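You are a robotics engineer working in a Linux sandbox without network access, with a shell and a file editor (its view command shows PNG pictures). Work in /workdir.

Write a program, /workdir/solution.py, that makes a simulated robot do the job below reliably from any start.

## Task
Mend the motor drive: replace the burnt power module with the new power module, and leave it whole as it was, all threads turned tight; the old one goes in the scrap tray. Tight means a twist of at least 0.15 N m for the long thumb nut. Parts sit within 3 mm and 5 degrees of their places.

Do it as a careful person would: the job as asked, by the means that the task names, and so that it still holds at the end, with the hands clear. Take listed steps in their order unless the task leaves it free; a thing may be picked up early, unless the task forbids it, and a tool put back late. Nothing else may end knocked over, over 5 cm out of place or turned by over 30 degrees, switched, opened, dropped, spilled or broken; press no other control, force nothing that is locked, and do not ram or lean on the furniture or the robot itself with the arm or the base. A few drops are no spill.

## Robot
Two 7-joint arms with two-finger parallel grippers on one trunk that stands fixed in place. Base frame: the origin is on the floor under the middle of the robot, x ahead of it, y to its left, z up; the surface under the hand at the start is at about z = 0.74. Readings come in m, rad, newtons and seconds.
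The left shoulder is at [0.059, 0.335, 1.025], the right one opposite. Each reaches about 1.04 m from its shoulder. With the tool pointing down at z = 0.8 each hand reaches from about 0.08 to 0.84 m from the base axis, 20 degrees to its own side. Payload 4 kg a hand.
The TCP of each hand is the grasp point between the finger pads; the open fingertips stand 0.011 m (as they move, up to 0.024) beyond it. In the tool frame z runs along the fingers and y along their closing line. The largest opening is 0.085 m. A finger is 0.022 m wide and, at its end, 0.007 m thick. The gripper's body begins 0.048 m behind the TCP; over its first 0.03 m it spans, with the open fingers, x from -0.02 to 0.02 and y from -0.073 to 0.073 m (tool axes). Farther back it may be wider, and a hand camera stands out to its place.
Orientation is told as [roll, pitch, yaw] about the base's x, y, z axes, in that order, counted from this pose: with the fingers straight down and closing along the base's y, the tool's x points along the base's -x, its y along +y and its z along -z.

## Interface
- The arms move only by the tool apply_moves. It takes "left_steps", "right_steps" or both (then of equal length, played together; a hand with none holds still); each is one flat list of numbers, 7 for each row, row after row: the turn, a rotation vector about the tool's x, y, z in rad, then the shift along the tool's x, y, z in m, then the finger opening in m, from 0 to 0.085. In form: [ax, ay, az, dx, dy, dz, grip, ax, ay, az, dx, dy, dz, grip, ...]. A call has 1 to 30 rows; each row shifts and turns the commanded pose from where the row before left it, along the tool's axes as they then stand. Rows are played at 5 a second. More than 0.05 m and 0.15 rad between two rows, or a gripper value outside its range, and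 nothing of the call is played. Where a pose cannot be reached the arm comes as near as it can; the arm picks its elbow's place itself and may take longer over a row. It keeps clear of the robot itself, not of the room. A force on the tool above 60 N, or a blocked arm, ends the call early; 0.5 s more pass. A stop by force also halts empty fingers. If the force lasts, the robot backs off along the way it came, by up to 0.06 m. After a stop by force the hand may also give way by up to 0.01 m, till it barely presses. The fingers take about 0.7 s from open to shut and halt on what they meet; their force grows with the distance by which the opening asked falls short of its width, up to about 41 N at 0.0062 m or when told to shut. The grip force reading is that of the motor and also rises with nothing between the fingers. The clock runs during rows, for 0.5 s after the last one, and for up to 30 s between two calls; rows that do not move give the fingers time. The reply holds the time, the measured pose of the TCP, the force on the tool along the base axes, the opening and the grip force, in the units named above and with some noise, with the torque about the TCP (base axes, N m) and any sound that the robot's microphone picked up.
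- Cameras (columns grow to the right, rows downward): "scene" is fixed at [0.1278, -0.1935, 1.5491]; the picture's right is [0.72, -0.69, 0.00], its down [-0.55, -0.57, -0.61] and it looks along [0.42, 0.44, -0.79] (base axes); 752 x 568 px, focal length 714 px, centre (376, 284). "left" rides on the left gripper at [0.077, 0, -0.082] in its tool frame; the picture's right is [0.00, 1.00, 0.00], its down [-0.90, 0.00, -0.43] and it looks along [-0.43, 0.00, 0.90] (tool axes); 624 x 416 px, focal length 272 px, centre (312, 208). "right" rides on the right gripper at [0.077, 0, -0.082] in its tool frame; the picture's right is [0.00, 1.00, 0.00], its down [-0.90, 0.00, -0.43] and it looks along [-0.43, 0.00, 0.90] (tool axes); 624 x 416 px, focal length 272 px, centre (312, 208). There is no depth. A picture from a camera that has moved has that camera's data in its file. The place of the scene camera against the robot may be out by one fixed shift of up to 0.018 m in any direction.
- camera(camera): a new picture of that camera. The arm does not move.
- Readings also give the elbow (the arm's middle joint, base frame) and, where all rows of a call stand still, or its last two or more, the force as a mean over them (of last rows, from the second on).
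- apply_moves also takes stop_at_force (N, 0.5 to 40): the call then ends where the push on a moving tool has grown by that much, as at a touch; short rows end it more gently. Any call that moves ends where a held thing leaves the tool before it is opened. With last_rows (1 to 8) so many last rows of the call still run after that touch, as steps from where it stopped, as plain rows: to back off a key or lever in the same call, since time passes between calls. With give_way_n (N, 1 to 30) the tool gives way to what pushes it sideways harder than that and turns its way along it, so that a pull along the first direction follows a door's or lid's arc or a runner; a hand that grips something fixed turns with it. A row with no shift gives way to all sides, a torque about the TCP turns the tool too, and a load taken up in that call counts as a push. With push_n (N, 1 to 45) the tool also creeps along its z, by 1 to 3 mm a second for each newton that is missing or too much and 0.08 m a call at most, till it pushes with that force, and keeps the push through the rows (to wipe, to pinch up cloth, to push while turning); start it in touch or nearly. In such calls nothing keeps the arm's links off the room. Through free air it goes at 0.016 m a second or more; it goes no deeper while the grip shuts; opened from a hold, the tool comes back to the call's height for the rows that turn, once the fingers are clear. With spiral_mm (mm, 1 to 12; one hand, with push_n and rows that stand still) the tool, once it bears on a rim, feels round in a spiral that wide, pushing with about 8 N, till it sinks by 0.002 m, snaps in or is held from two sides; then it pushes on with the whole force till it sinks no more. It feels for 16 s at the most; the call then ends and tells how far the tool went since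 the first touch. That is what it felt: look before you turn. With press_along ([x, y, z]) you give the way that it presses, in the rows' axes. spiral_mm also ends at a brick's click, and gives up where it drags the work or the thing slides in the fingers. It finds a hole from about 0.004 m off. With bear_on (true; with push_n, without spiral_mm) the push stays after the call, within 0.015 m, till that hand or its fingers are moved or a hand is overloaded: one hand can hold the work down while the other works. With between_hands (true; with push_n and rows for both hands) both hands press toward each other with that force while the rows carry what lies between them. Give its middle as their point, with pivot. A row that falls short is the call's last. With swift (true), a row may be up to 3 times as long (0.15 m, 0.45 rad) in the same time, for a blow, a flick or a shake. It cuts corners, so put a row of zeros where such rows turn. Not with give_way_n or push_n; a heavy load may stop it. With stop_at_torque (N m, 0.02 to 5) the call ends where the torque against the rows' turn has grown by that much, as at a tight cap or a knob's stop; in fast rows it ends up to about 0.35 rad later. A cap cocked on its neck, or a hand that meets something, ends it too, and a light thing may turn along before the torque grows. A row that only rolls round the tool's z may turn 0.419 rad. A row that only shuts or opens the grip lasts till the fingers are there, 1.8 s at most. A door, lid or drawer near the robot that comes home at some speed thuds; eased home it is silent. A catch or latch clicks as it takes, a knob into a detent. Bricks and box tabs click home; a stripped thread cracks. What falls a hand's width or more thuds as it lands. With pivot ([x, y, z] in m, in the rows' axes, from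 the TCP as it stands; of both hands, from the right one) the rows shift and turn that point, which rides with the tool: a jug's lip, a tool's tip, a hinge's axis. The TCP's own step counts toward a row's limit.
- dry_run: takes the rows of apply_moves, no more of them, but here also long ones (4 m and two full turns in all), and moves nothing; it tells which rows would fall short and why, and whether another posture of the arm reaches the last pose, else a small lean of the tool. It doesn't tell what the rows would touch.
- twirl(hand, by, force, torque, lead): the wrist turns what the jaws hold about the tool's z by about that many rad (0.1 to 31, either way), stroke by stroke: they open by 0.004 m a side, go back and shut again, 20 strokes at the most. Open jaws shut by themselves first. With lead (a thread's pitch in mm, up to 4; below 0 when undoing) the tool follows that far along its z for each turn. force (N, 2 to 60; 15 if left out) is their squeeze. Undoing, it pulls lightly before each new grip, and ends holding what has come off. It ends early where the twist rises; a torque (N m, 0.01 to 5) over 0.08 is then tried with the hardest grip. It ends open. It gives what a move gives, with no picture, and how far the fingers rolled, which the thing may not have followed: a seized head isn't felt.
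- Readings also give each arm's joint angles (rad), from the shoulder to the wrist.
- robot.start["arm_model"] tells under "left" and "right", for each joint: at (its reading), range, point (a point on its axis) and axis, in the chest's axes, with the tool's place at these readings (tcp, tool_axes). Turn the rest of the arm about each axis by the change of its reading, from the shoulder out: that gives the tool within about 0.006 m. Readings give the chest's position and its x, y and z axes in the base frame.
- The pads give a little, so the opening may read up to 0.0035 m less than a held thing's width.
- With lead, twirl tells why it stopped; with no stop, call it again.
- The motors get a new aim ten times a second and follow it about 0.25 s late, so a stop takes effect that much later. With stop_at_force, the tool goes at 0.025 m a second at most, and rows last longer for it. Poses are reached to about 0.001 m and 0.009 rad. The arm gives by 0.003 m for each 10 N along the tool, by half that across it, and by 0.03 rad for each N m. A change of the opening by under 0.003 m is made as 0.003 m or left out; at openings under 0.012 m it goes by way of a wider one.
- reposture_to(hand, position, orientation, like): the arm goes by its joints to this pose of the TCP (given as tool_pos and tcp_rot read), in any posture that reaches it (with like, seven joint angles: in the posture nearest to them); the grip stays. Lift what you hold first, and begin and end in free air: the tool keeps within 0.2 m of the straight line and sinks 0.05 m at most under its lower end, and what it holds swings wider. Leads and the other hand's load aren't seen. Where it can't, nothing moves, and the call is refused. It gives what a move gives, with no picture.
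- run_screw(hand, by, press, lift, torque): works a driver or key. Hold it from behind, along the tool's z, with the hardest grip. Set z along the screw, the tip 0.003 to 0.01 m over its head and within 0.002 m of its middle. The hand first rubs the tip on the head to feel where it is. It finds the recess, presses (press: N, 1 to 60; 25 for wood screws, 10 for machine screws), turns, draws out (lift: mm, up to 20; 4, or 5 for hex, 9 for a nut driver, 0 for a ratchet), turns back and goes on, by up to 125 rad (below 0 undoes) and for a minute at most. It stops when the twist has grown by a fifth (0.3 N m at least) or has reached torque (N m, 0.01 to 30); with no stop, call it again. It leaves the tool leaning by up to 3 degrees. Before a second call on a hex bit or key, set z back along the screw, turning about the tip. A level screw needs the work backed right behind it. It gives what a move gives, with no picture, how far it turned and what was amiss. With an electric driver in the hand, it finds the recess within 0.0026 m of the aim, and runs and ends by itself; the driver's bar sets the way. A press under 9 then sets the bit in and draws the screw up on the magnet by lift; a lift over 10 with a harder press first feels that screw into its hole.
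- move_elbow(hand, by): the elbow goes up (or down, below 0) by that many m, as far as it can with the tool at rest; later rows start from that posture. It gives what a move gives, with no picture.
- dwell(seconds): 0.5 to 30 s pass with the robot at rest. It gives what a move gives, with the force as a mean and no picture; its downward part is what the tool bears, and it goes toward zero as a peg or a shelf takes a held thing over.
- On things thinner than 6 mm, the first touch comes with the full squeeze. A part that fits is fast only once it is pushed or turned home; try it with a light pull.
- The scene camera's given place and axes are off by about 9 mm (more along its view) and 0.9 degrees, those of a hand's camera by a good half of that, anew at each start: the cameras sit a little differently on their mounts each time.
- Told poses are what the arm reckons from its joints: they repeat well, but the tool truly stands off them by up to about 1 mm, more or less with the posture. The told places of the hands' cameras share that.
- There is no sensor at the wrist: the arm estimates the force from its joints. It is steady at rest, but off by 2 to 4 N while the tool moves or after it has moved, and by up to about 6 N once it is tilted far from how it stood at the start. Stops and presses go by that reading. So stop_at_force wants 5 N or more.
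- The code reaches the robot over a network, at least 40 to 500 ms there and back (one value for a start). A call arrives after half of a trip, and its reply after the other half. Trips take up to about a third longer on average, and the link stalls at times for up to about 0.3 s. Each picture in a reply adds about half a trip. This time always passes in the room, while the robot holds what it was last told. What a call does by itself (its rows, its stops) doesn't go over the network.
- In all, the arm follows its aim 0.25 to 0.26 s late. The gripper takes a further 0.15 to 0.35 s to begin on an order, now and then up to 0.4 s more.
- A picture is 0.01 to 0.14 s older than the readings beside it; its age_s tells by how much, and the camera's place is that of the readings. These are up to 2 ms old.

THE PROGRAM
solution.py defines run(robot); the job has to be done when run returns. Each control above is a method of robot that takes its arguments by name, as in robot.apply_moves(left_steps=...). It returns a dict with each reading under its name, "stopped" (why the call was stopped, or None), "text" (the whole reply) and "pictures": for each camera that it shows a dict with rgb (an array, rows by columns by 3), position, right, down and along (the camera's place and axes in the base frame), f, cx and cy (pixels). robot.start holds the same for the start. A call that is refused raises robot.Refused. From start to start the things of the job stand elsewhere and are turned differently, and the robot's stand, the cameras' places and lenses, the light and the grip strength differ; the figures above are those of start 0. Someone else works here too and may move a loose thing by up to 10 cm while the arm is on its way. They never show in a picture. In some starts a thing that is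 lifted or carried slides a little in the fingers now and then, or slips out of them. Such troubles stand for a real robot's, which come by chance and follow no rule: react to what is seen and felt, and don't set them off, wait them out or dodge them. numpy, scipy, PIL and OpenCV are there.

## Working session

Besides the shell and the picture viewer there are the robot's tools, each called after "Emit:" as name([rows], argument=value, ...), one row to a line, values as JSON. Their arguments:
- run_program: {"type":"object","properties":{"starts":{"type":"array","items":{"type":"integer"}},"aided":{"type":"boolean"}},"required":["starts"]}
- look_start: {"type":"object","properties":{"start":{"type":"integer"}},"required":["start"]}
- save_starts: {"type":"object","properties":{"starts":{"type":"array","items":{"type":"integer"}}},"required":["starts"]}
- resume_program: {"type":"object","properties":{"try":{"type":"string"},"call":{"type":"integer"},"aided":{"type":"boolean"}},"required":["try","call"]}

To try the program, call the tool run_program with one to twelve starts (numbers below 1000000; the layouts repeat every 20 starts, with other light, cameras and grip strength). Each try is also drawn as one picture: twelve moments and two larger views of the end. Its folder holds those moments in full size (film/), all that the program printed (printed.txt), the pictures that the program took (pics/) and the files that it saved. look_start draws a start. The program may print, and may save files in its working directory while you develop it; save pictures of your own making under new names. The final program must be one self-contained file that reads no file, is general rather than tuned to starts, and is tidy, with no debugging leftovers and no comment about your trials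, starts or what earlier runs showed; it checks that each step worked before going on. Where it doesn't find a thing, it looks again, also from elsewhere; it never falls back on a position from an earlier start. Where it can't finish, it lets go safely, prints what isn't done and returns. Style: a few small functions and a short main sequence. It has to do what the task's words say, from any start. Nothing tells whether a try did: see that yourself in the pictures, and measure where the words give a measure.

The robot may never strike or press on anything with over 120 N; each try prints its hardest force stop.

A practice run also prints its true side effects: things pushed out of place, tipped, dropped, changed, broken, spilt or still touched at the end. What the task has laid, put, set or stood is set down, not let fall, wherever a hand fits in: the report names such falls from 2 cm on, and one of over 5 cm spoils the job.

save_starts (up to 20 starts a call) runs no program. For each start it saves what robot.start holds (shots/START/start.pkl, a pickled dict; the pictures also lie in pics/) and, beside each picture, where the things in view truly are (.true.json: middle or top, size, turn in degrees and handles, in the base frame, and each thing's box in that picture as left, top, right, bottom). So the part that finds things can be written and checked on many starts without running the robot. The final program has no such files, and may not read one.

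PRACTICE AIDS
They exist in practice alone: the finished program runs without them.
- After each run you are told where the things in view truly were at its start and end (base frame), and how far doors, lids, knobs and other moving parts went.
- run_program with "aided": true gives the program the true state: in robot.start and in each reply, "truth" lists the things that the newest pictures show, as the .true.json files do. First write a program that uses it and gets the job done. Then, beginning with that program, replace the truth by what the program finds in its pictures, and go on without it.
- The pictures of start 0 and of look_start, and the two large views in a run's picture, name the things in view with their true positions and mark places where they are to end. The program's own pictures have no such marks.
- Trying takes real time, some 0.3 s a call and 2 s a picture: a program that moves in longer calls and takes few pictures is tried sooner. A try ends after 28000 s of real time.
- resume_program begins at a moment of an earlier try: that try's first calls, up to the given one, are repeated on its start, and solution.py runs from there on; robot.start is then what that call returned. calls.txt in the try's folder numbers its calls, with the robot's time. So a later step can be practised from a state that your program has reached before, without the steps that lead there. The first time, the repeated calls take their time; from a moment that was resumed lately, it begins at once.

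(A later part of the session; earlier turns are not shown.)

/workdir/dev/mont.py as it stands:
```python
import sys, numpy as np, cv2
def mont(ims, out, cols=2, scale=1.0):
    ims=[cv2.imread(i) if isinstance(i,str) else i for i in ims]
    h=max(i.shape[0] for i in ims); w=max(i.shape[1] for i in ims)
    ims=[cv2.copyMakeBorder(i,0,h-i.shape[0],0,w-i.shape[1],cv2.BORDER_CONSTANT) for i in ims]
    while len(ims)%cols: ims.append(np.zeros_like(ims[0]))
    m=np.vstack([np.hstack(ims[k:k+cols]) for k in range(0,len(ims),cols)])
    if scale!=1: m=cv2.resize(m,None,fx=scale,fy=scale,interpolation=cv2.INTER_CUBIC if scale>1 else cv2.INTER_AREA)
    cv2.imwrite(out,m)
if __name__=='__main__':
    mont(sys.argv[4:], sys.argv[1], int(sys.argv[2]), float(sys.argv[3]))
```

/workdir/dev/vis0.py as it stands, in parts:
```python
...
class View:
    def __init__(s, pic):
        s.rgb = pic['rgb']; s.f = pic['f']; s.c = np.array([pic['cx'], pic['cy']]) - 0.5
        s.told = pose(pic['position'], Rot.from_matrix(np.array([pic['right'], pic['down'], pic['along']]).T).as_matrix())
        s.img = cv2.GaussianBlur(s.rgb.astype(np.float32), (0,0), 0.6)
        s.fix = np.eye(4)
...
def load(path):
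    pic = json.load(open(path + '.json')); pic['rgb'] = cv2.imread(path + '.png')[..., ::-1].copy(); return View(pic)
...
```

View /workdir/tmp/a.png

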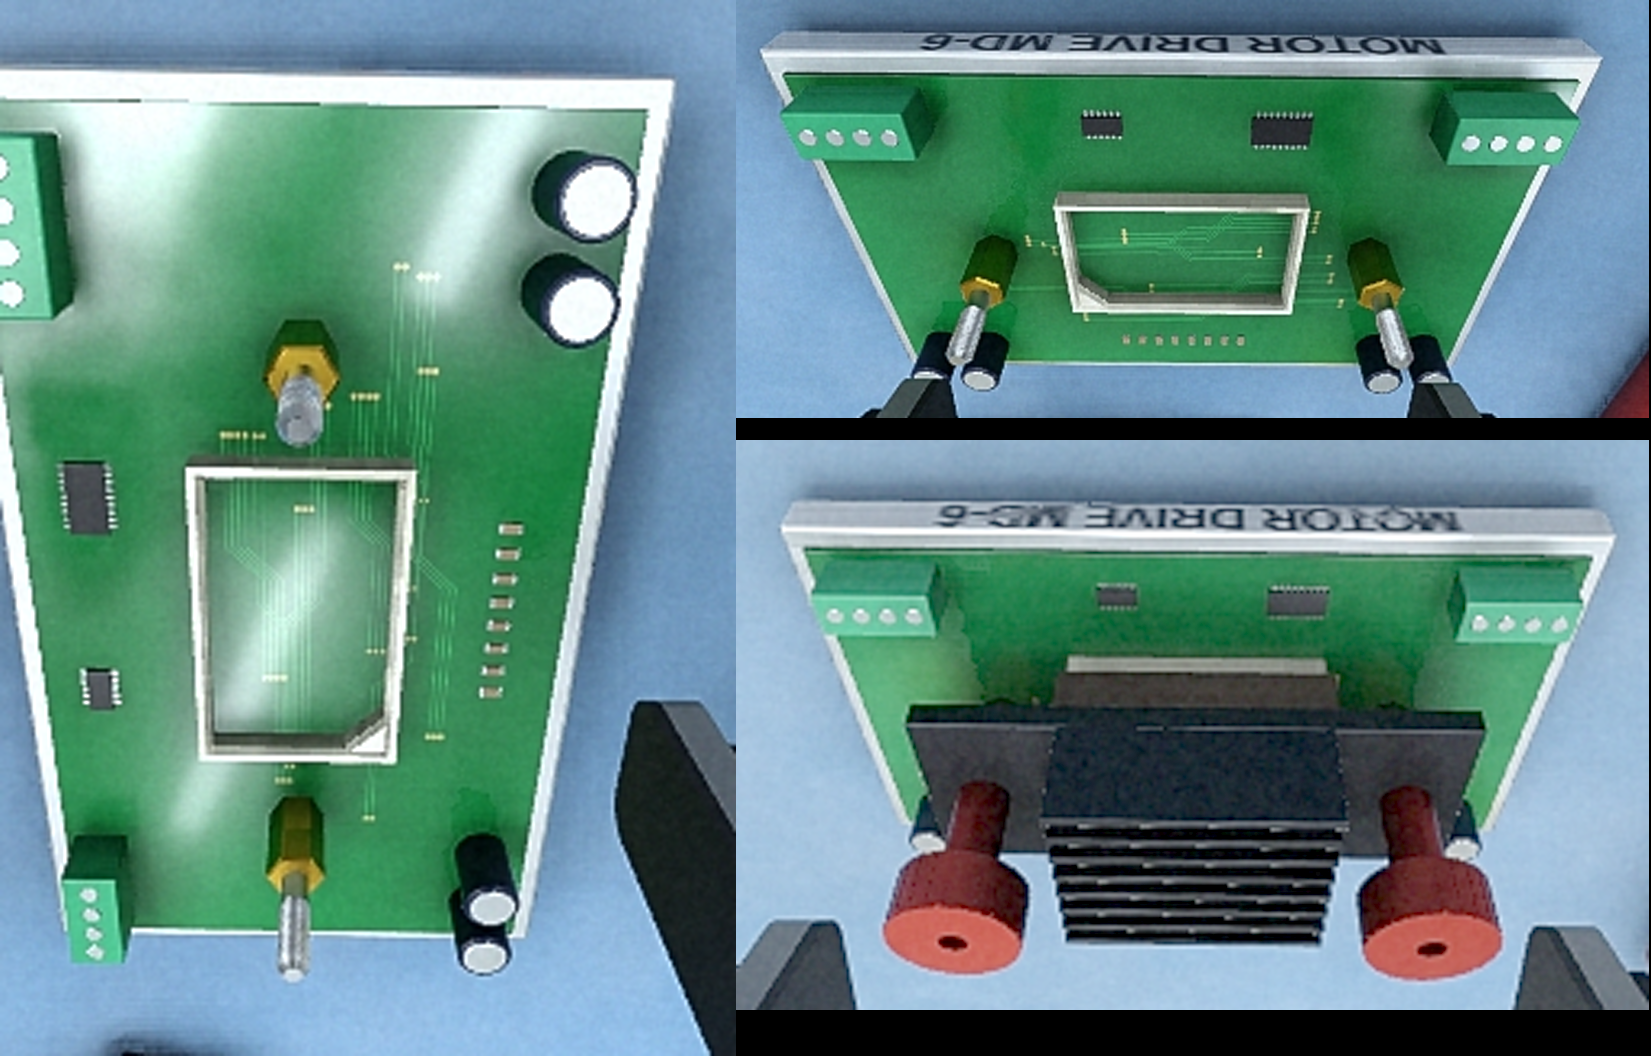

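```bash
cd /workdir; cat > dev/vis.py <<'EOF'
import numpy as np, cv2, pickle, json
from scipy.spatial.transform import Rotation as Rot
from numpy.linalg import inv, norm
MM = 0.001
BENCH = 0.74

def pose(shift=(0, 0, 0), turn=(0, 0, 0)):
    T = np.eye(4)
    T[:3, :3], T[:3, 3] = Rot.from_rotvec(turn).as_matrix(), shift
    return T

def mapped(T, points):
    return np.asarray(points) @ T[:3, :3].T + T[:3, 3]

def unit(v):
    return v / (norm(v, axis=-1, keepdims=True) + 1e-12)

class Prism:
    def __init__(self, outline, low, high):
        a = np.array(outline, float) * MM
        along = unit(np.roll(a, -1, 0) - a)
        sides = np.c_[along[:, 1], -along[:, 0], 0 * a[:, 0]]
        rings = [np.c_[a, 0 * a[:, 0] + z * MM] for z in (low, high)]
        self.corners = np.vstack(rings)
        self.normals = np.vstack([sides, [0, 0, -1], [0, 0, 1]])
        self.offsets = (self.corners @ self.normals.T).max(0)
        edges = []
        for i in range(len(a)):
            lines = [(ring[i - 1], ring[i], sides[i - 1], cap) for ring, cap in zip(rings, self.normals[-2:])]
            for p, q, one, other in lines + [(rings[0][i], rings[1][i], sides[i - 1], sides[i])]:
                count = max(1, round(norm(q - p) / (3 * MM)))
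                edges += [(p + (q - p) * (k + 0.5) / count, unit(q - p), one, other) for k in range(count)]
        self.edges = np.array(edges)

    def blocks(self, eye, points):
        start = self.normals @ eye - self.offsets + 0.2 * MM
        rate = (points - eye) @ self.normals.T + 1e-12
        t = -start / rate
        return np.where(rate < 0, t, 0).max(1) < np.where(rate > 0, t, 1).min(1).clip(max=1)

def box(length, width, low, high, x=0, y=0):
    return Prism([(x + i * length / 2, y + j * width / 2) for i, j in ((1, 1), (-1, 1), (-1, -1), (1, -1))], low, high)

def rod(diameter, low, high, x=0, y=0):
    count = max(8, round(diameter * 1.5))
    turn = np.arange(count) * 2 * np.pi / count
    return Prism(np.c_[x + np.cos(turn) * diameter / 2, y + np.sin(turn) * diameter / 2], low, high)

def tip_length(opening):
    return 0.0243 - 2.5 * (opening - 0.011) ** 2

def fingers(opening):
    half, tip = opening / 2 / MM, tip_length(opening) / MM
    return [part for s in (1, -1) for part in (box(23, 9, tip - 40, tip + 1, y=s * (half + 3.5)),
                                               box(26, 12, tip - 45, tip - 10, y=s * (half + 10)),
                                               box(40, 45, tip - 80, tip - 36, y=s * (half + 14)))]

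class View:
    def __init__(self, picture, tool=None, opening=0.085, mount=None):
        self.rgb = picture['rgb'].astype(np.float32)
        self.focal, self.centre = picture['f'], np.array([picture['cx'], picture['cy']]) - 0.5
        axes = np.array([picture['right'], picture['down'], picture['along']]).T
        self.told = pose(picture['position'], Rot.from_matrix(axes).as_rotvec())
        self.mount = np.eye(4) if mount is None else mount
        self.hand = [] if tool is None else [(fingers(opening), tool)]
        smooth = cv2.GaussianBlur(self.rgb, (0, 0), 0.8)
        self.slopes = np.gradient(smooth, axis=(1, 0))

    @property
    def camera(self):
        return self.told @ self.mount

    def pixels(self, points, nudge=np.eye(4)):
        local = mapped(inv(self.camera @ nudge), points)
        return self.centre + self.focal * local[..., :2] / np.maximum(local[..., 2:], 0.01)

    def hidden(self, points, bodies):
        pixels = self.pixels(points)
        out = (pixels < 2).any(1) | (pixels > np.array(self.rgb.shape[1::-1]) - 3).any(1)
        for shape, T in list(bodies) + self.hand:
            eye, local = mapped(inv(T), self.camera[:3, 3]), mapped(inv(T), points)
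            for prism in shape:
                out |= prism.blocks(eye, local)
        return out

    def edges(self, shape, T, others=()):
        edges = np.vstack([prism.edges for prism in shape])
        sight = unit(mapped(inv(T), self.camera[:3, 3]) - edges[:, 0])
        facing = (np.einsum('ij,ikj->ik', sight, edges[:, 2:]) > 0).sum(1)
        sharp = (edges[:, 2] * edges[:, 3]).sum(1) < 0.5
        edges = edges[(facing == 1) | (facing == 2) & sharp]
        return edges[~self.hidden(mapped(T, edges[:, 0]), [(shape, T), *others])]

    def contours(self, points, normals, span):
        steps = np.arange(-span, span + 0.1, 0.5)
        grid = (points[:, None] + steps[:, None] * normals[:, None]).astype(np.float32)
        gx, gy = (cv2.remap(g, grid, None, cv2.INTER_CUBIC) for g in self.slopes)
        nx, ny = normals.T[:, :, None, None]
        across, along = norm(gx * nx + gy * ny, axis=2), norm(gx * ny - gy * nx, axis=2)
        before, here, after = across[:, :-2], across[:, 1:-1], across[:, 2:]
        strength = (here - along[:, 1:-1] - 2).clip(0) * (here > before) * (here >= after)
        offsets = steps[1:-1] + 0.25 * ((after - before) / (2 * here - before - after + 1e-6)).clip(-1, 1)
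        return offsets, strength / (strength + 8)

def matches(view, shape, T, others, blur):
    edges = view.edges(shape, T, others)
    if not len(edges):
        return np.zeros((0, 3)), np.zeros((0, 2)), np.zeros(0), np.zeros(0)
    at = view.pixels(mapped(T, edges[:, 0]))
    normals = unit(view.pixels(mapped(T, edges[:, 0] + MM * edges[:, 1])) - at)[:, ::-1] * [1, -1]
    offsets, strength = view.contours(at, normals, 3 * blur + 1)
    weights = strength * np.exp(-0.5 * (offsets / blur) ** 2)
    total = weights.sum(1)
    return edges[:, 0], normals, (weights * offsets).sum(1) / (total + 1e-9), total / (total + 0.3)

def fit(shape, T, views, spread, others=(), axes=None, blur=6.0, slack=(0,) * 6):
    frame = np.eye(4) if axes is None else axes.copy()
    frame[:3, 3] = mapped(T, np.vstack([prism.corners for prism in shape]).mean(0))
    scale = np.r_[spread, slack]
    free, x, mount = np.flatnonzero(scale), np.zeros(12), views[0].mount.copy()
    def placed(x):
        return frame @ pose(x[:3], x[3:6]) @ inv(frame) @ T
    for width in np.geomspace(blur, 0.7, 14):
        A, b, support = np.eye(len(free)), -x[free] / scale[free], []
        for view in views:
            points, normals, offsets, weights = matches(view, shape, placed(x), others, width)
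            def across(d):
                return (view.pixels(mapped(placed(x + d), points), pose(d[6:9], d[9:])) * normals).sum(1)
            J = np.array([across(np.eye(12)[i] * scale[i] * 0.01) - across(np.zeros(12)) for i in free]) * 100
            A, b = A + (J * weights) @ J.T / width ** 2, b + J @ (weights * offsets) / width ** 2
            support += list(weights)
        x[free] += np.linalg.solve(A, b) * scale[free] * (1.5 if width > 1 else 1)
        if any(slack):
            views[0].mount[:] = mount @ pose(x[6:9], x[9:])
    return placed(x), np.sum(support) / (len(support) + 10)

def overlay(view, bodies, scale=3, crop=None, others=()):
    im = cv2.resize(view.rgb[..., ::-1].astype(np.uint8), None, fx=scale, fy=scale, interpolation=cv2.INTER_CUBIC)
    allp = []
    for i, (shape, T) in enumerate(bodies):
        e = view.edges(shape, T, [b for j, b in enumerate(bodies) if j != i] + list(others))
        px = (view.pixels(mapped(T, e[:, 0])) + 0.5) * scale - 0.5; allp.append(px)
        for p in px: cv2.circle(im, tuple(np.round(p * 8).astype(int)), 9, (0, 255, 255), -1, cv2.LINE_AA, 3)
    if crop:
        p = np.vstack(allp); lo = np.maximum(p.min(0) - crop, 0).astype(int); hi = (p.max(0) + crop).astype(int)
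        im = im[lo[1]:hi[1], lo[0]:hi[0]]
    return im

def true_pose(t):
    return pose([*t['centre'][:2], t['foot_top_z'][0]], [0, 0, np.radians(t['yaw'])])
def log_view(e, mount=None):
    return View(e['pic'], pose(e['p'], Rot.from_matrix(e['R']).as_rotvec()), e['width'], mount)
def truth(e, name): return [t for t in e['truth'] if t['name'] == name]
EOF
cat > dev/t1.py <<'EOF'
import sys; sys.path.insert(0,'/workdir/dev')
from vis import *
from mont import mont
import time
np.set_printoptions(precision=2, suppress=True, linewidth=160)
D = dict(pl=160,pw=96,ph=12,bl=154,bw=90,bh=14, cl=112,cw=44,c0=33.5,c1=38.5,fl=54,c2=61.5, nd=25,n1=61,n2=73,sd=10,nx=44, capd=11,caph=27,capx1=68,capx2=54,capy=35, tl=22,tw=9,th=24,tx=62,ty=-37)
def whole(D):
    g=type('g',(),D)
    return [box(g.pl,g.pw,0,g.ph), box(g.bl,g.bw,g.ph,g.bh), box(g.cl,g.cw,g.c0,g.c1), box(g.fl,g.cw,g.c1,g.c2)] + [p for s in (1,-1) for p in (rod(g.nd,g.n1,g.n2,s*g.nx), rod(g.sd,g.c1,g.n1,s*g.nx), rod(g.capd,g.bh,g.caph,s*g.capx1,g.capy), rod(g.capd,g.bh,g.caph,s*g.capx2,g.capy), box(g.tl,g.tw,g.bh,g.th,s*g.tx,g.ty))]
if __name__=='__main__':
  S=whole(D); ims=[]
  for s in (1,2,3,4,5,6,7,8,9,10):
    L=pickle.load(open(f'/workdir/runs/010_start{s}/log.pkl','rb'))
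    m=np.eye(4); V=[log_view(e,m) for e in L if e['tag'] in ('cal','tilt')]
    T0=true_pose(truth(L[0],'motor drive base')[0]); t=time.time()
    T,q=fit(S,T0,V,[.005,.005,0,0,0,.05],blur=10,slack=[.004]*3+[.008]*3)
    T,q=fit(S,T,V,[.005,.005,0,0,0,.05],blur=4,slack=[.004]*3+[.008]*3)
    print(s,round(q,3),(T-T0)[:3,3]*1e3, np.degrees(Rot.from_matrix((inv(T0)@T)[:3,:3]).as_rotvec()[2]).round(2),'cam',m[:3,3]*1e3,np.degrees(Rot.from_matrix(m[:3,:3]).as_rotvec()),round(time.time()-t,1))
    if s==7: ims=[overlay(v,[(S,T)],3,20) for v in V]
  mont(ims,'/workdir/tmp/a.png',2)
EOF
python3 dev/t1.py
```

```text
1 0.478 [-1.33  0.16  0.  ] 0.71 cam [ 1.04  3.25 -9.71] [0.28 0.03 0.18] 3.0
2 0.576 [-0.6  -0.06  0.  ] -0.26 cam [  0.74   1.39 -10.09] [ 0.7   0.16 -0.38] 2.9
3 0.535 [ 0.82 -1.21  0.  ] 0.39 cam [ 4.41 -2.98 -2.6 ] [0.61 0.57 0.28] 1.8
4 0.536 [-1.   -0.24  0.  ] -0.63 cam [-0.12 -0.78 -8.68] [0.52 0.01 0.02] 1.8
5 0.535 [ 0.32 -1.21  0.  ] 0.47 cam [ 4.4   4.95 -1.51] [ 0.66  0.08 -0.51] 2.5
6 0.491 [-0.71 -0.53  0.  ] 0.28 cam [ 0.36 -5.84  0.19] [0.64 0.17 0.2 ] 1.8
7 0.546 [-0.2  -0.15  0.  ] -0.37 cam [ 1.27 -0.58 -9.07] [ 0.24  0.89 -0.11] 1.9
8 0.543 [ 0.48 -0.28  0.  ] 0.53 cam [ 2.9   3.05 -0.98] [ 0.17 -0.12 -0.15] 2.9
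9 0.486 [-0.17  0.26  0.  ] -0.17 cam [-3.85 -0.84  0.16] [-0.12 -0.02 -0.06] 3.0
10 0.528 [-0.9  -0.21  0.  ] -0.04 cam [ 2.16  4.84 -1.47] [ 0.29  0.11 -0.16] 2.7
```

View /workdir/tmp/a.png

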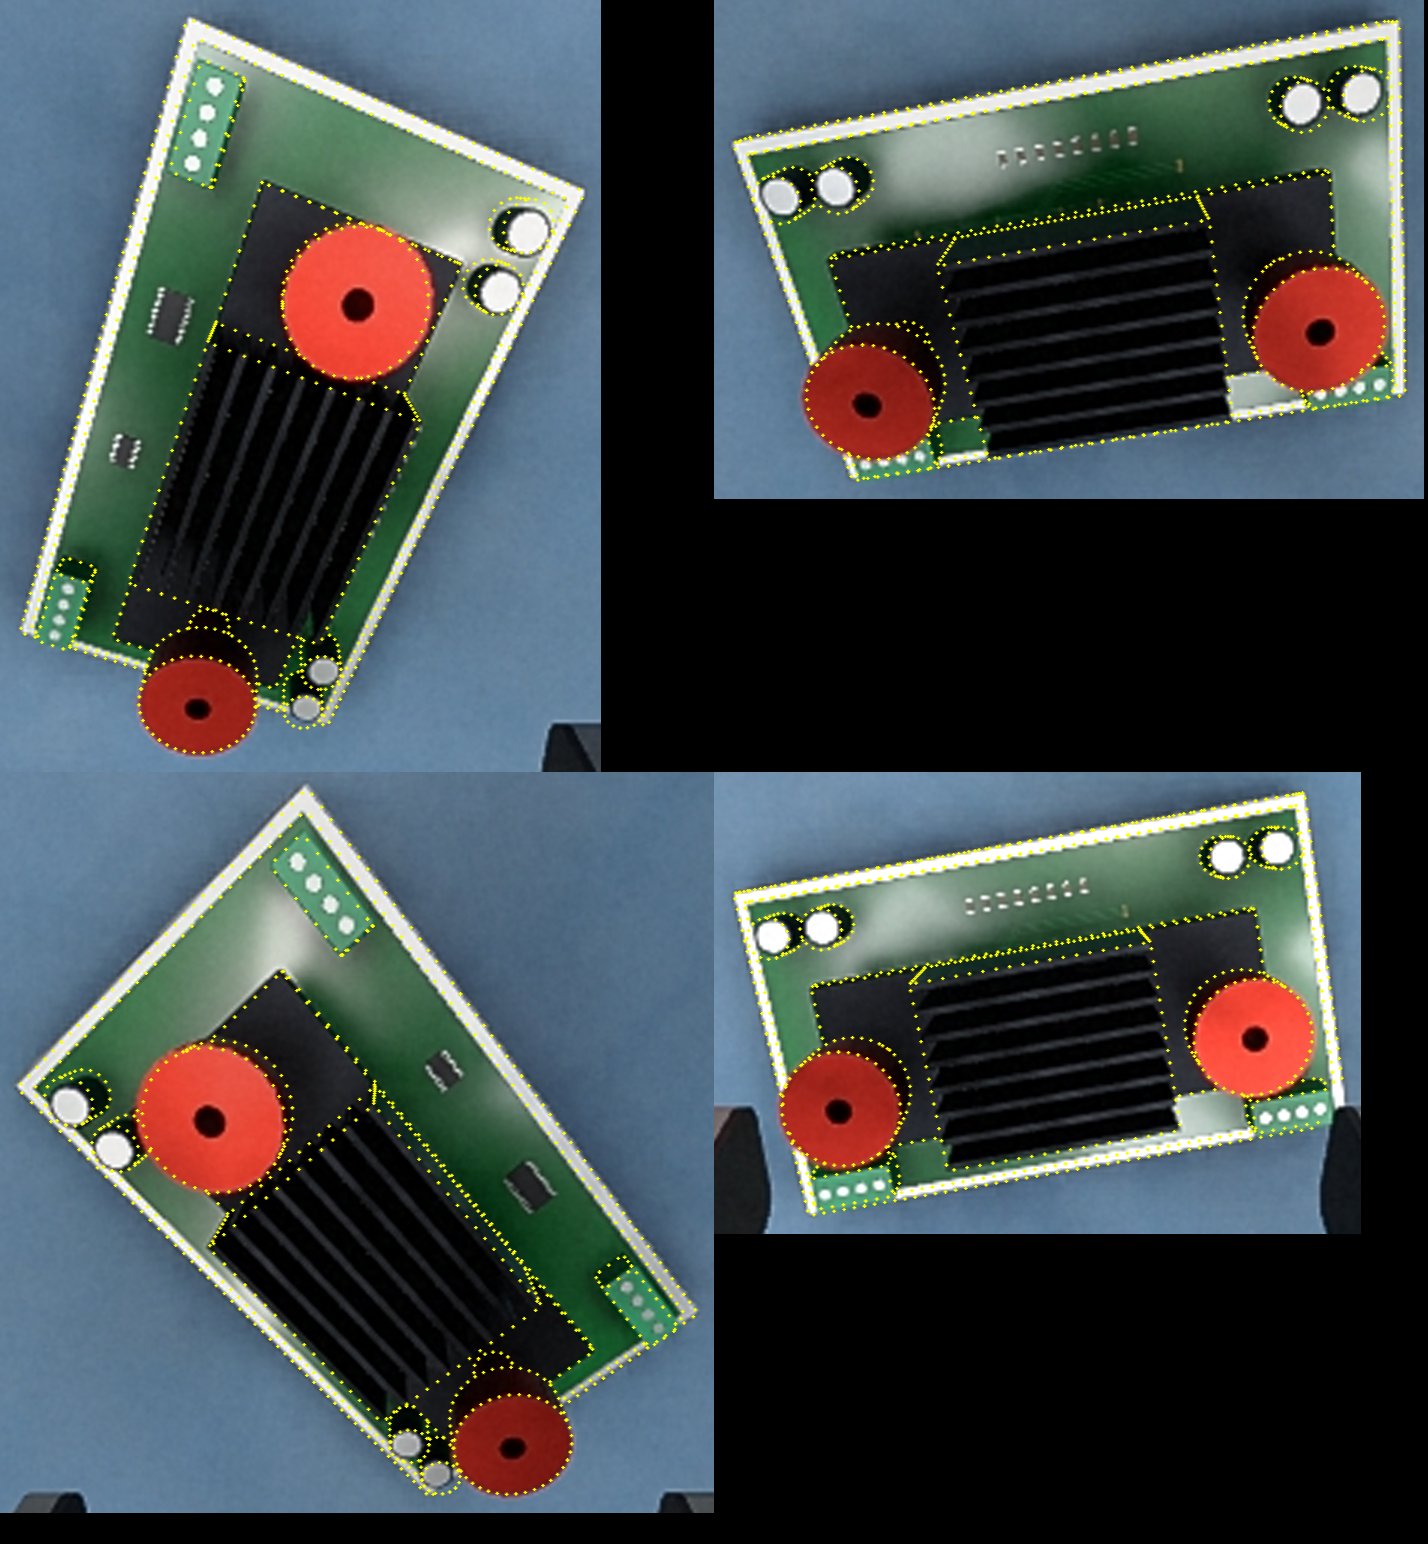

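```bash
cd /workdir; ls; cat dev/base.py; cat dev/vis.py
```

```text
dev
pics
runs
shots
solution.py
start0
tmp
import numpy as np, cv2, pickle
from scipy.spatial.transform import Rotation as Rot
DOWN = np.diag([-1.0, 1.0, -1.0])
def wrap(a): return (a + np.pi) % (2 * np.pi) - np.pi
def Rz(a): return Rot.from_euler('z', a).as_matrix()
def down(yaw, pitch=0.0, roll=0.0):
    return Rz(yaw) @ Rot.from_euler('xy', [roll, pitch]).as_matrix() @ DOWN
def heading(R): return np.arctan2(-R[0, 1], R[1, 1])
class Arm:
    def __init__(s, robot, side):
        s.robot, s.side = robot, side
        s.sign = 1 if side == 'left' else -1
        s.shoulder = np.array([0.06, 0.335 * s.sign, 1.025])
        s.take(robot.start); s.grip = min(0.085, s.width); s.sync()
    def sync(s): s.ap, s.aR = s.p.copy(), s.R.copy()
    def take(s, r):
        s.r = r
        s.p = np.array(r[s.side + '_tool_pos'])
        s.R = Rot.from_euler('xyz', r[s.side + '_tcp_rot']).as_matrix() @ DOWN
        s.width = r[s.side + '_width']; s.F = np.array(r[s.side + '_wrist_force']); s.T = np.array(r[s.side + '_torque'])
        s.q = r[s.side + '_joint angles']; s.elbow = np.array(r[s.side + '_elbow'])
        return r
    def bearing(s, p): return np.arctan2(*(p - s.shoulder)[1::-1])
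    def q7(s, p, yaw): return wrap(np.pi - s.sign * (yaw - s.bearing(p)))
    def rows(s, p, R, grip, step=0.04, turn=0.14):
        p0, R0 = s.ap, s.aR
        y0, y1 = heading(R0), heading(R)
        guess = -s.sign * (s.q7(p, y1) - s.q[6]) + s.bearing(p) - s.bearing(p0)
        dy = guess + wrap(y1 - y0 - guess)
        if abs(wrap(y1 - y0)) < 0.1: dy = wrap(y1 - y0)
        w = Rot.from_matrix((Rz(-y0) @ R0).T @ Rz(-y1) @ R).as_rotvec()
        n = int(max(1, np.ceil(np.linalg.norm(p - p0) / step), np.ceil((abs(dy) + np.linalg.norm(w)) / turn)))
        Rs = [Rz(dy * i / n) @ R0 @ Rot.from_rotvec(w * i / n).as_matrix() for i in range(n + 1)]
        return [[*Rot.from_matrix(a.T @ b).as_rotvec(), *(a.T @ (p - p0) / n), grip] for a, b in zip(Rs, Rs[1:])]
    def play(s, rows, **kw):
        for i in range(0, len(rows), 30):
            r = s.take(s.robot.apply_moves(**{s.side + '_steps': [float(x) for row in rows[i:i+30] for x in row]}, **kw))
            for row in rows[i:i+30]:
                s.ap = s.ap + s.aR @ np.array(row[3:6]); s.aR = s.aR @ Rot.from_rotvec(row[:3]).as_matrix()
            if 'out of reach' in r['text']: s.show('UNREACHED'); s.sync(); raise RuntimeError('reach')
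            if r['stopped'] or 'push_n' in kw: s.sync()
            if r['stopped']: break
        return r
    def go(s, p=None, R=None, grip=None, step=0.04, still=0, **kw):
        p = s.ap if p is None else np.array(p, float); R = s.aR if R is None else R
        if grip is not None: s.grip = grip
        return s.play(s.rows(p, R, s.grip, step) + [[0]*6 + [s.grip]] * still, **kw)
    def jaws(s, grip):
        s.grip = grip; return s.play([[0]*6 + [grip]])
    def twirl(s, **kw):
        r = s.take(s.robot.twirl(hand=s.side, **kw)); s.sync(); s.grip = 0 if s.r[s.side + '_gripper_force'] > 5 else s.width; return r
    def show(s, tag=''):
        r = s.r
        print(f"{tag} t={r['clock']} p={r[s.side+'_tool_pos']} rot={r[s.side+'_tcp_rot']} F={r[s.side+'_wrist_force']} T={r[s.side+'_torque']} w={s.width} gf={r[s.side+'_gripper_force']} q7={s.q[6]} ez={s.elbow[2]} stop={(r['stopped'] or '')[:60]}")
        extra = [l for l in r['text'].split('\n') if not l.startswith(('left_','right_','clock','chest','right joints','left joints','stopped in row'))]
        if extra: print('     >>', ' / '.join(extra))
def thing(r, name):
    return [t for t in r['truth'] if t['name'] == name]
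def tr(robot, cam='right', names=('motor drive base','long thumb nut','module cooler','burnt power module','new power module')):
    r = robot.camera(camera=cam)
    print('   truth:', ' | '.join(f"{t['name'][:6]} {t['centre']} y{t['yaw']} t{t['tilt']}" for t in r['truth'] if t['name'] in names))
    return r
import numpy as np, cv2, pickle, json
from scipy.spatial.transform import Rotation as Rot
from numpy.linalg import inv, norm
MM = 0.001
BENCH = 0.74

def pose(shift=(0, 0, 0), turn=(0, 0, 0)):
    T = np.eye(4)
    T[:3, :3], T[:3, 3] = Rot.from_rotvec(turn).as_matrix(), shift
    return T

def mapped(T, points):
    return np.asarray(points) @ T[:3, :3].T + T[:3, 3]

def unit(v):
    return v / (norm(v, axis=-1, keepdims=True) + 1e-12)

class Prism:
    def __init__(self, outline, low, high):
        a = np.array(outline, float) * MM
        along = unit(np.roll(a, -1, 0) - a)
        sides = np.c_[along[:, 1], -along[:, 0], 0 * a[:, 0]]
        rings = [np.c_[a, 0 * a[:, 0] + z * MM] for z in (low, high)]
        self.corners = np.vstack(rings)
        self.normals = np.vstack([sides, [0, 0, -1], [0, 0, 1]])
        self.offsets = (self.corners @ self.normals.T).max(0)
        edges = []
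        for i in range(len(a)):
            lines = [(ring[i - 1], ring[i], sides[i - 1], cap) for ring, cap in zip(rings, self.normals[-2:])]
            for p, q, one, other in lines + [(rings[0][i], rings[1][i], sides[i - 1], sides[i])]:
                count = max(1, round(norm(q - p) / (3 * MM)))
                edges += [(p + (q - p) * (k + 0.5) / count, unit(q - p), one, other) for k in range(count)]
        self.edges = np.array(edges)

    def blocks(self, eye, points):
        start = self.normals @ eye - self.offsets + 0.2 * MM
        rate = (points - eye) @ self.normals.T + 1e-12
        t = -start / rate
        return np.where(rate < 0, t, 0).max(1) < np.where(rate > 0, t, 1).min(1).clip(max=1)

def box(length, width, low, high, x=0, y=0):
    return Prism([(x + i * length / 2, y + j * width / 2) for i, j in ((1, 1), (-1, 1), (-1, -1), (1, -1))], low, high)

def rod(diameter, low, high, x=0, y=0):
    count = max(8, round(diameter * 1.5))
    turn = np.arange(count) * 2 * np.pi / count
    return Prism(np.c_[x + np.cos(turn) * diameter / 2, y + np.sin(turn) * diameter / 2], low, high)

def tip_length(opening):
    return 0.0243 - 2.5 * (opening - 0.011) ** 2

def fingers(opening):
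    half, tip = opening / 2 / MM, tip_length(opening) / MM
    return [part for s in (1, -1) for part in (box(23, 9, tip - 40, tip + 1, y=s * (half + 3.5)),
                                               box(26, 12, tip - 45, tip - 10, y=s * (half + 10)),
                                               box(40, 45, tip - 80, tip - 36, y=s * (half + 14)))]

class View:
    def __init__(self, picture, tool=None, opening=0.085, mount=None):
        self.rgb = picture['rgb'].astype(np.float32)
        self.focal, self.centre = picture['f'], np.array([picture['cx'], picture['cy']]) - 0.5
        axes = np.array([picture['right'], picture['down'], picture['along']]).T
        self.told = pose(picture['position'], Rot.from_matrix(axes).as_rotvec())
        self.mount = np.eye(4) if mount is None else mount
        self.hand = [] if tool is None else [(fingers(opening), tool)]
        smooth = cv2.GaussianBlur(self.rgb, (0, 0), 0.8)
        self.slopes = np.gradient(smooth, axis=(1, 0))

    @property
    def camera(self):
        return self.told @ self.mount

    def pixels(self, points, nudge=np.eye(4)):
        local = mapped(inv(self.camera @ nudge), points)
        return self.centre + self.focal * local[..., :2] / np.maximum(local[..., 2:], 0.01)

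    def hidden(self, points, bodies):
        pixels = self.pixels(points)
        out = (pixels < 2).any(1) | (pixels > np.array(self.rgb.shape[1::-1]) - 3).any(1)
        for shape, T in list(bodies) + self.hand:
            eye, local = mapped(inv(T), self.camera[:3, 3]), mapped(inv(T), points)
            for prism in shape:
                out |= prism.blocks(eye, local)
        return out

    def edges(self, shape, T, others=()):
        edges = np.vstack([prism.edges for prism in shape])
        sight = unit(mapped(inv(T), self.camera[:3, 3]) - edges[:, 0])
        facing = (np.einsum('ij,ikj->ik', sight, edges[:, 2:]) > 0).sum(1)
        sharp = (edges[:, 2] * edges[:, 3]).sum(1) < 0.5
        edges = edges[(facing == 1) | (facing == 2) & sharp]
        return edges[~self.hidden(mapped(T, edges[:, 0]), [(shape, T), *others])]

    def contours(self, points, normals, span):
        steps = np.arange(-span, span + 0.1, 0.5)
        grid = (points[:, None] + steps[:, None] * normals[:, None]).astype(np.float32)
        gx, gy = (cv2.remap(g, grid, None, cv2.INTER_CUBIC) for g in self.slopes)
        nx, ny = normals.T[:, :, None, None]
        across, along = norm(gx * nx + gy * ny, axis=2), norm(gx * ny - gy * nx, axis=2)
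        before, here, after = across[:, :-2], across[:, 1:-1], across[:, 2:]
        strength = (here - along[:, 1:-1] - 2).clip(0) * (here > before) * (here >= after)
        offsets = steps[1:-1] + 0.25 * ((after - before) / (2 * here - before - after + 1e-6)).clip(-1, 1)
        return offsets, strength / (strength + 8)

def matches(view, shape, T, others, blur):
    edges = view.edges(shape, T, others)
    if not len(edges):
        return np.zeros((0, 3)), np.zeros((0, 2)), np.zeros(0), np.zeros(0)
    at = view.pixels(mapped(T, edges[:, 0]))
    normals = unit(view.pixels(mapped(T, edges[:, 0] + MM * edges[:, 1])) - at)[:, ::-1] * [1, -1]
    offsets, strength = view.contours(at, normals, 3 * blur + 1)
    weights = strength * np.exp(-0.5 * (offsets / blur) ** 2)
    total = weights.sum(1)
    return edges[:, 0], normals, (weights * offsets).sum(1) / (total + 1e-9), total / (total + 0.3)

def fit(shape, T, views, spread, others=(), axes=None, blur=6.0, slack=(0,) * 6):
    frame = np.eye(4) if axes is None else axes.copy()
    frame[:3, 3] = mapped(T, np.vstack([prism.corners for prism in shape]).mean(0))
    scale = np.r_[spread, slack]
    free, x, mount = np.flatnonzero(scale), np.zeros(12), views[0].mount.copy()
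    def placed(x):
        return frame @ pose(x[:3], x[3:6]) @ inv(frame) @ T
    for width in np.geomspace(blur, 0.7, 14):
        A, b, support = np.eye(len(free)), -x[free] / scale[free], []
        for view in views:
            points, normals, offsets, weights = matches(view, shape, placed(x), others, width)
            def across(d):
                return (view.pixels(mapped(placed(x + d), points), pose(d[6:9], d[9:])) * normals).sum(1)
            J = np.array([across(np.eye(12)[i] * scale[i] * 0.01) - across(np.zeros(12)) for i in free]) * 100
            A, b = A + (J * weights) @ J.T / width ** 2, b + J @ (weights * offsets) / width ** 2
            support += list(weights)
        x[free] += np.linalg.solve(A, b) * scale[free] * (1.5 if width > 1 else 1)
        if any(slack):
            views[0].mount[:] = mount @ pose(x[6:9], x[9:])
    return placed(x), np.sum(support) / (len(support) + 10)

def overlay(view, bodies, scale=3, crop=None, others=()):
    im = cv2.resize(view.rgb[..., ::-1].astype(np.uint8), None, fx=scale, fy=scale, interpolation=cv2.INTER_CUBIC)
    allp = []
    for i, (shape, T) in enumerate(bodies):
        e = view.edges(shape, T, [b for j, b in enumerate(bodies) if j != i] + list(others))
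        px = (view.pixels(mapped(T, e[:, 0])) + 0.5) * scale - 0.5; allp.append(px)
        for p in px: cv2.circle(im, tuple(np.round(p * 8).astype(int)), 9, (0, 255, 255), -1, cv2.LINE_AA, 3)
    if crop:
        p = np.vstack(allp); lo = np.maximum(p.min(0) - crop, 0).astype(int); hi = (p.max(0) + crop).astype(int)
        im = im[lo[1]:hi[1], lo[0]:hi[0]]
    return im

def true_pose(t):
    return pose([*t['centre'][:2], t['foot_top_z'][0]], [0, 0, np.radians(t['yaw'])])
def log_view(e, mount=None):
    return View(e['pic'], pose(e['p'], Rot.from_matrix(e['R']).as_rotvec()), e['width'], mount)
def truth(e, name): return [t for t in e['truth'] if t['name'] == name]
```

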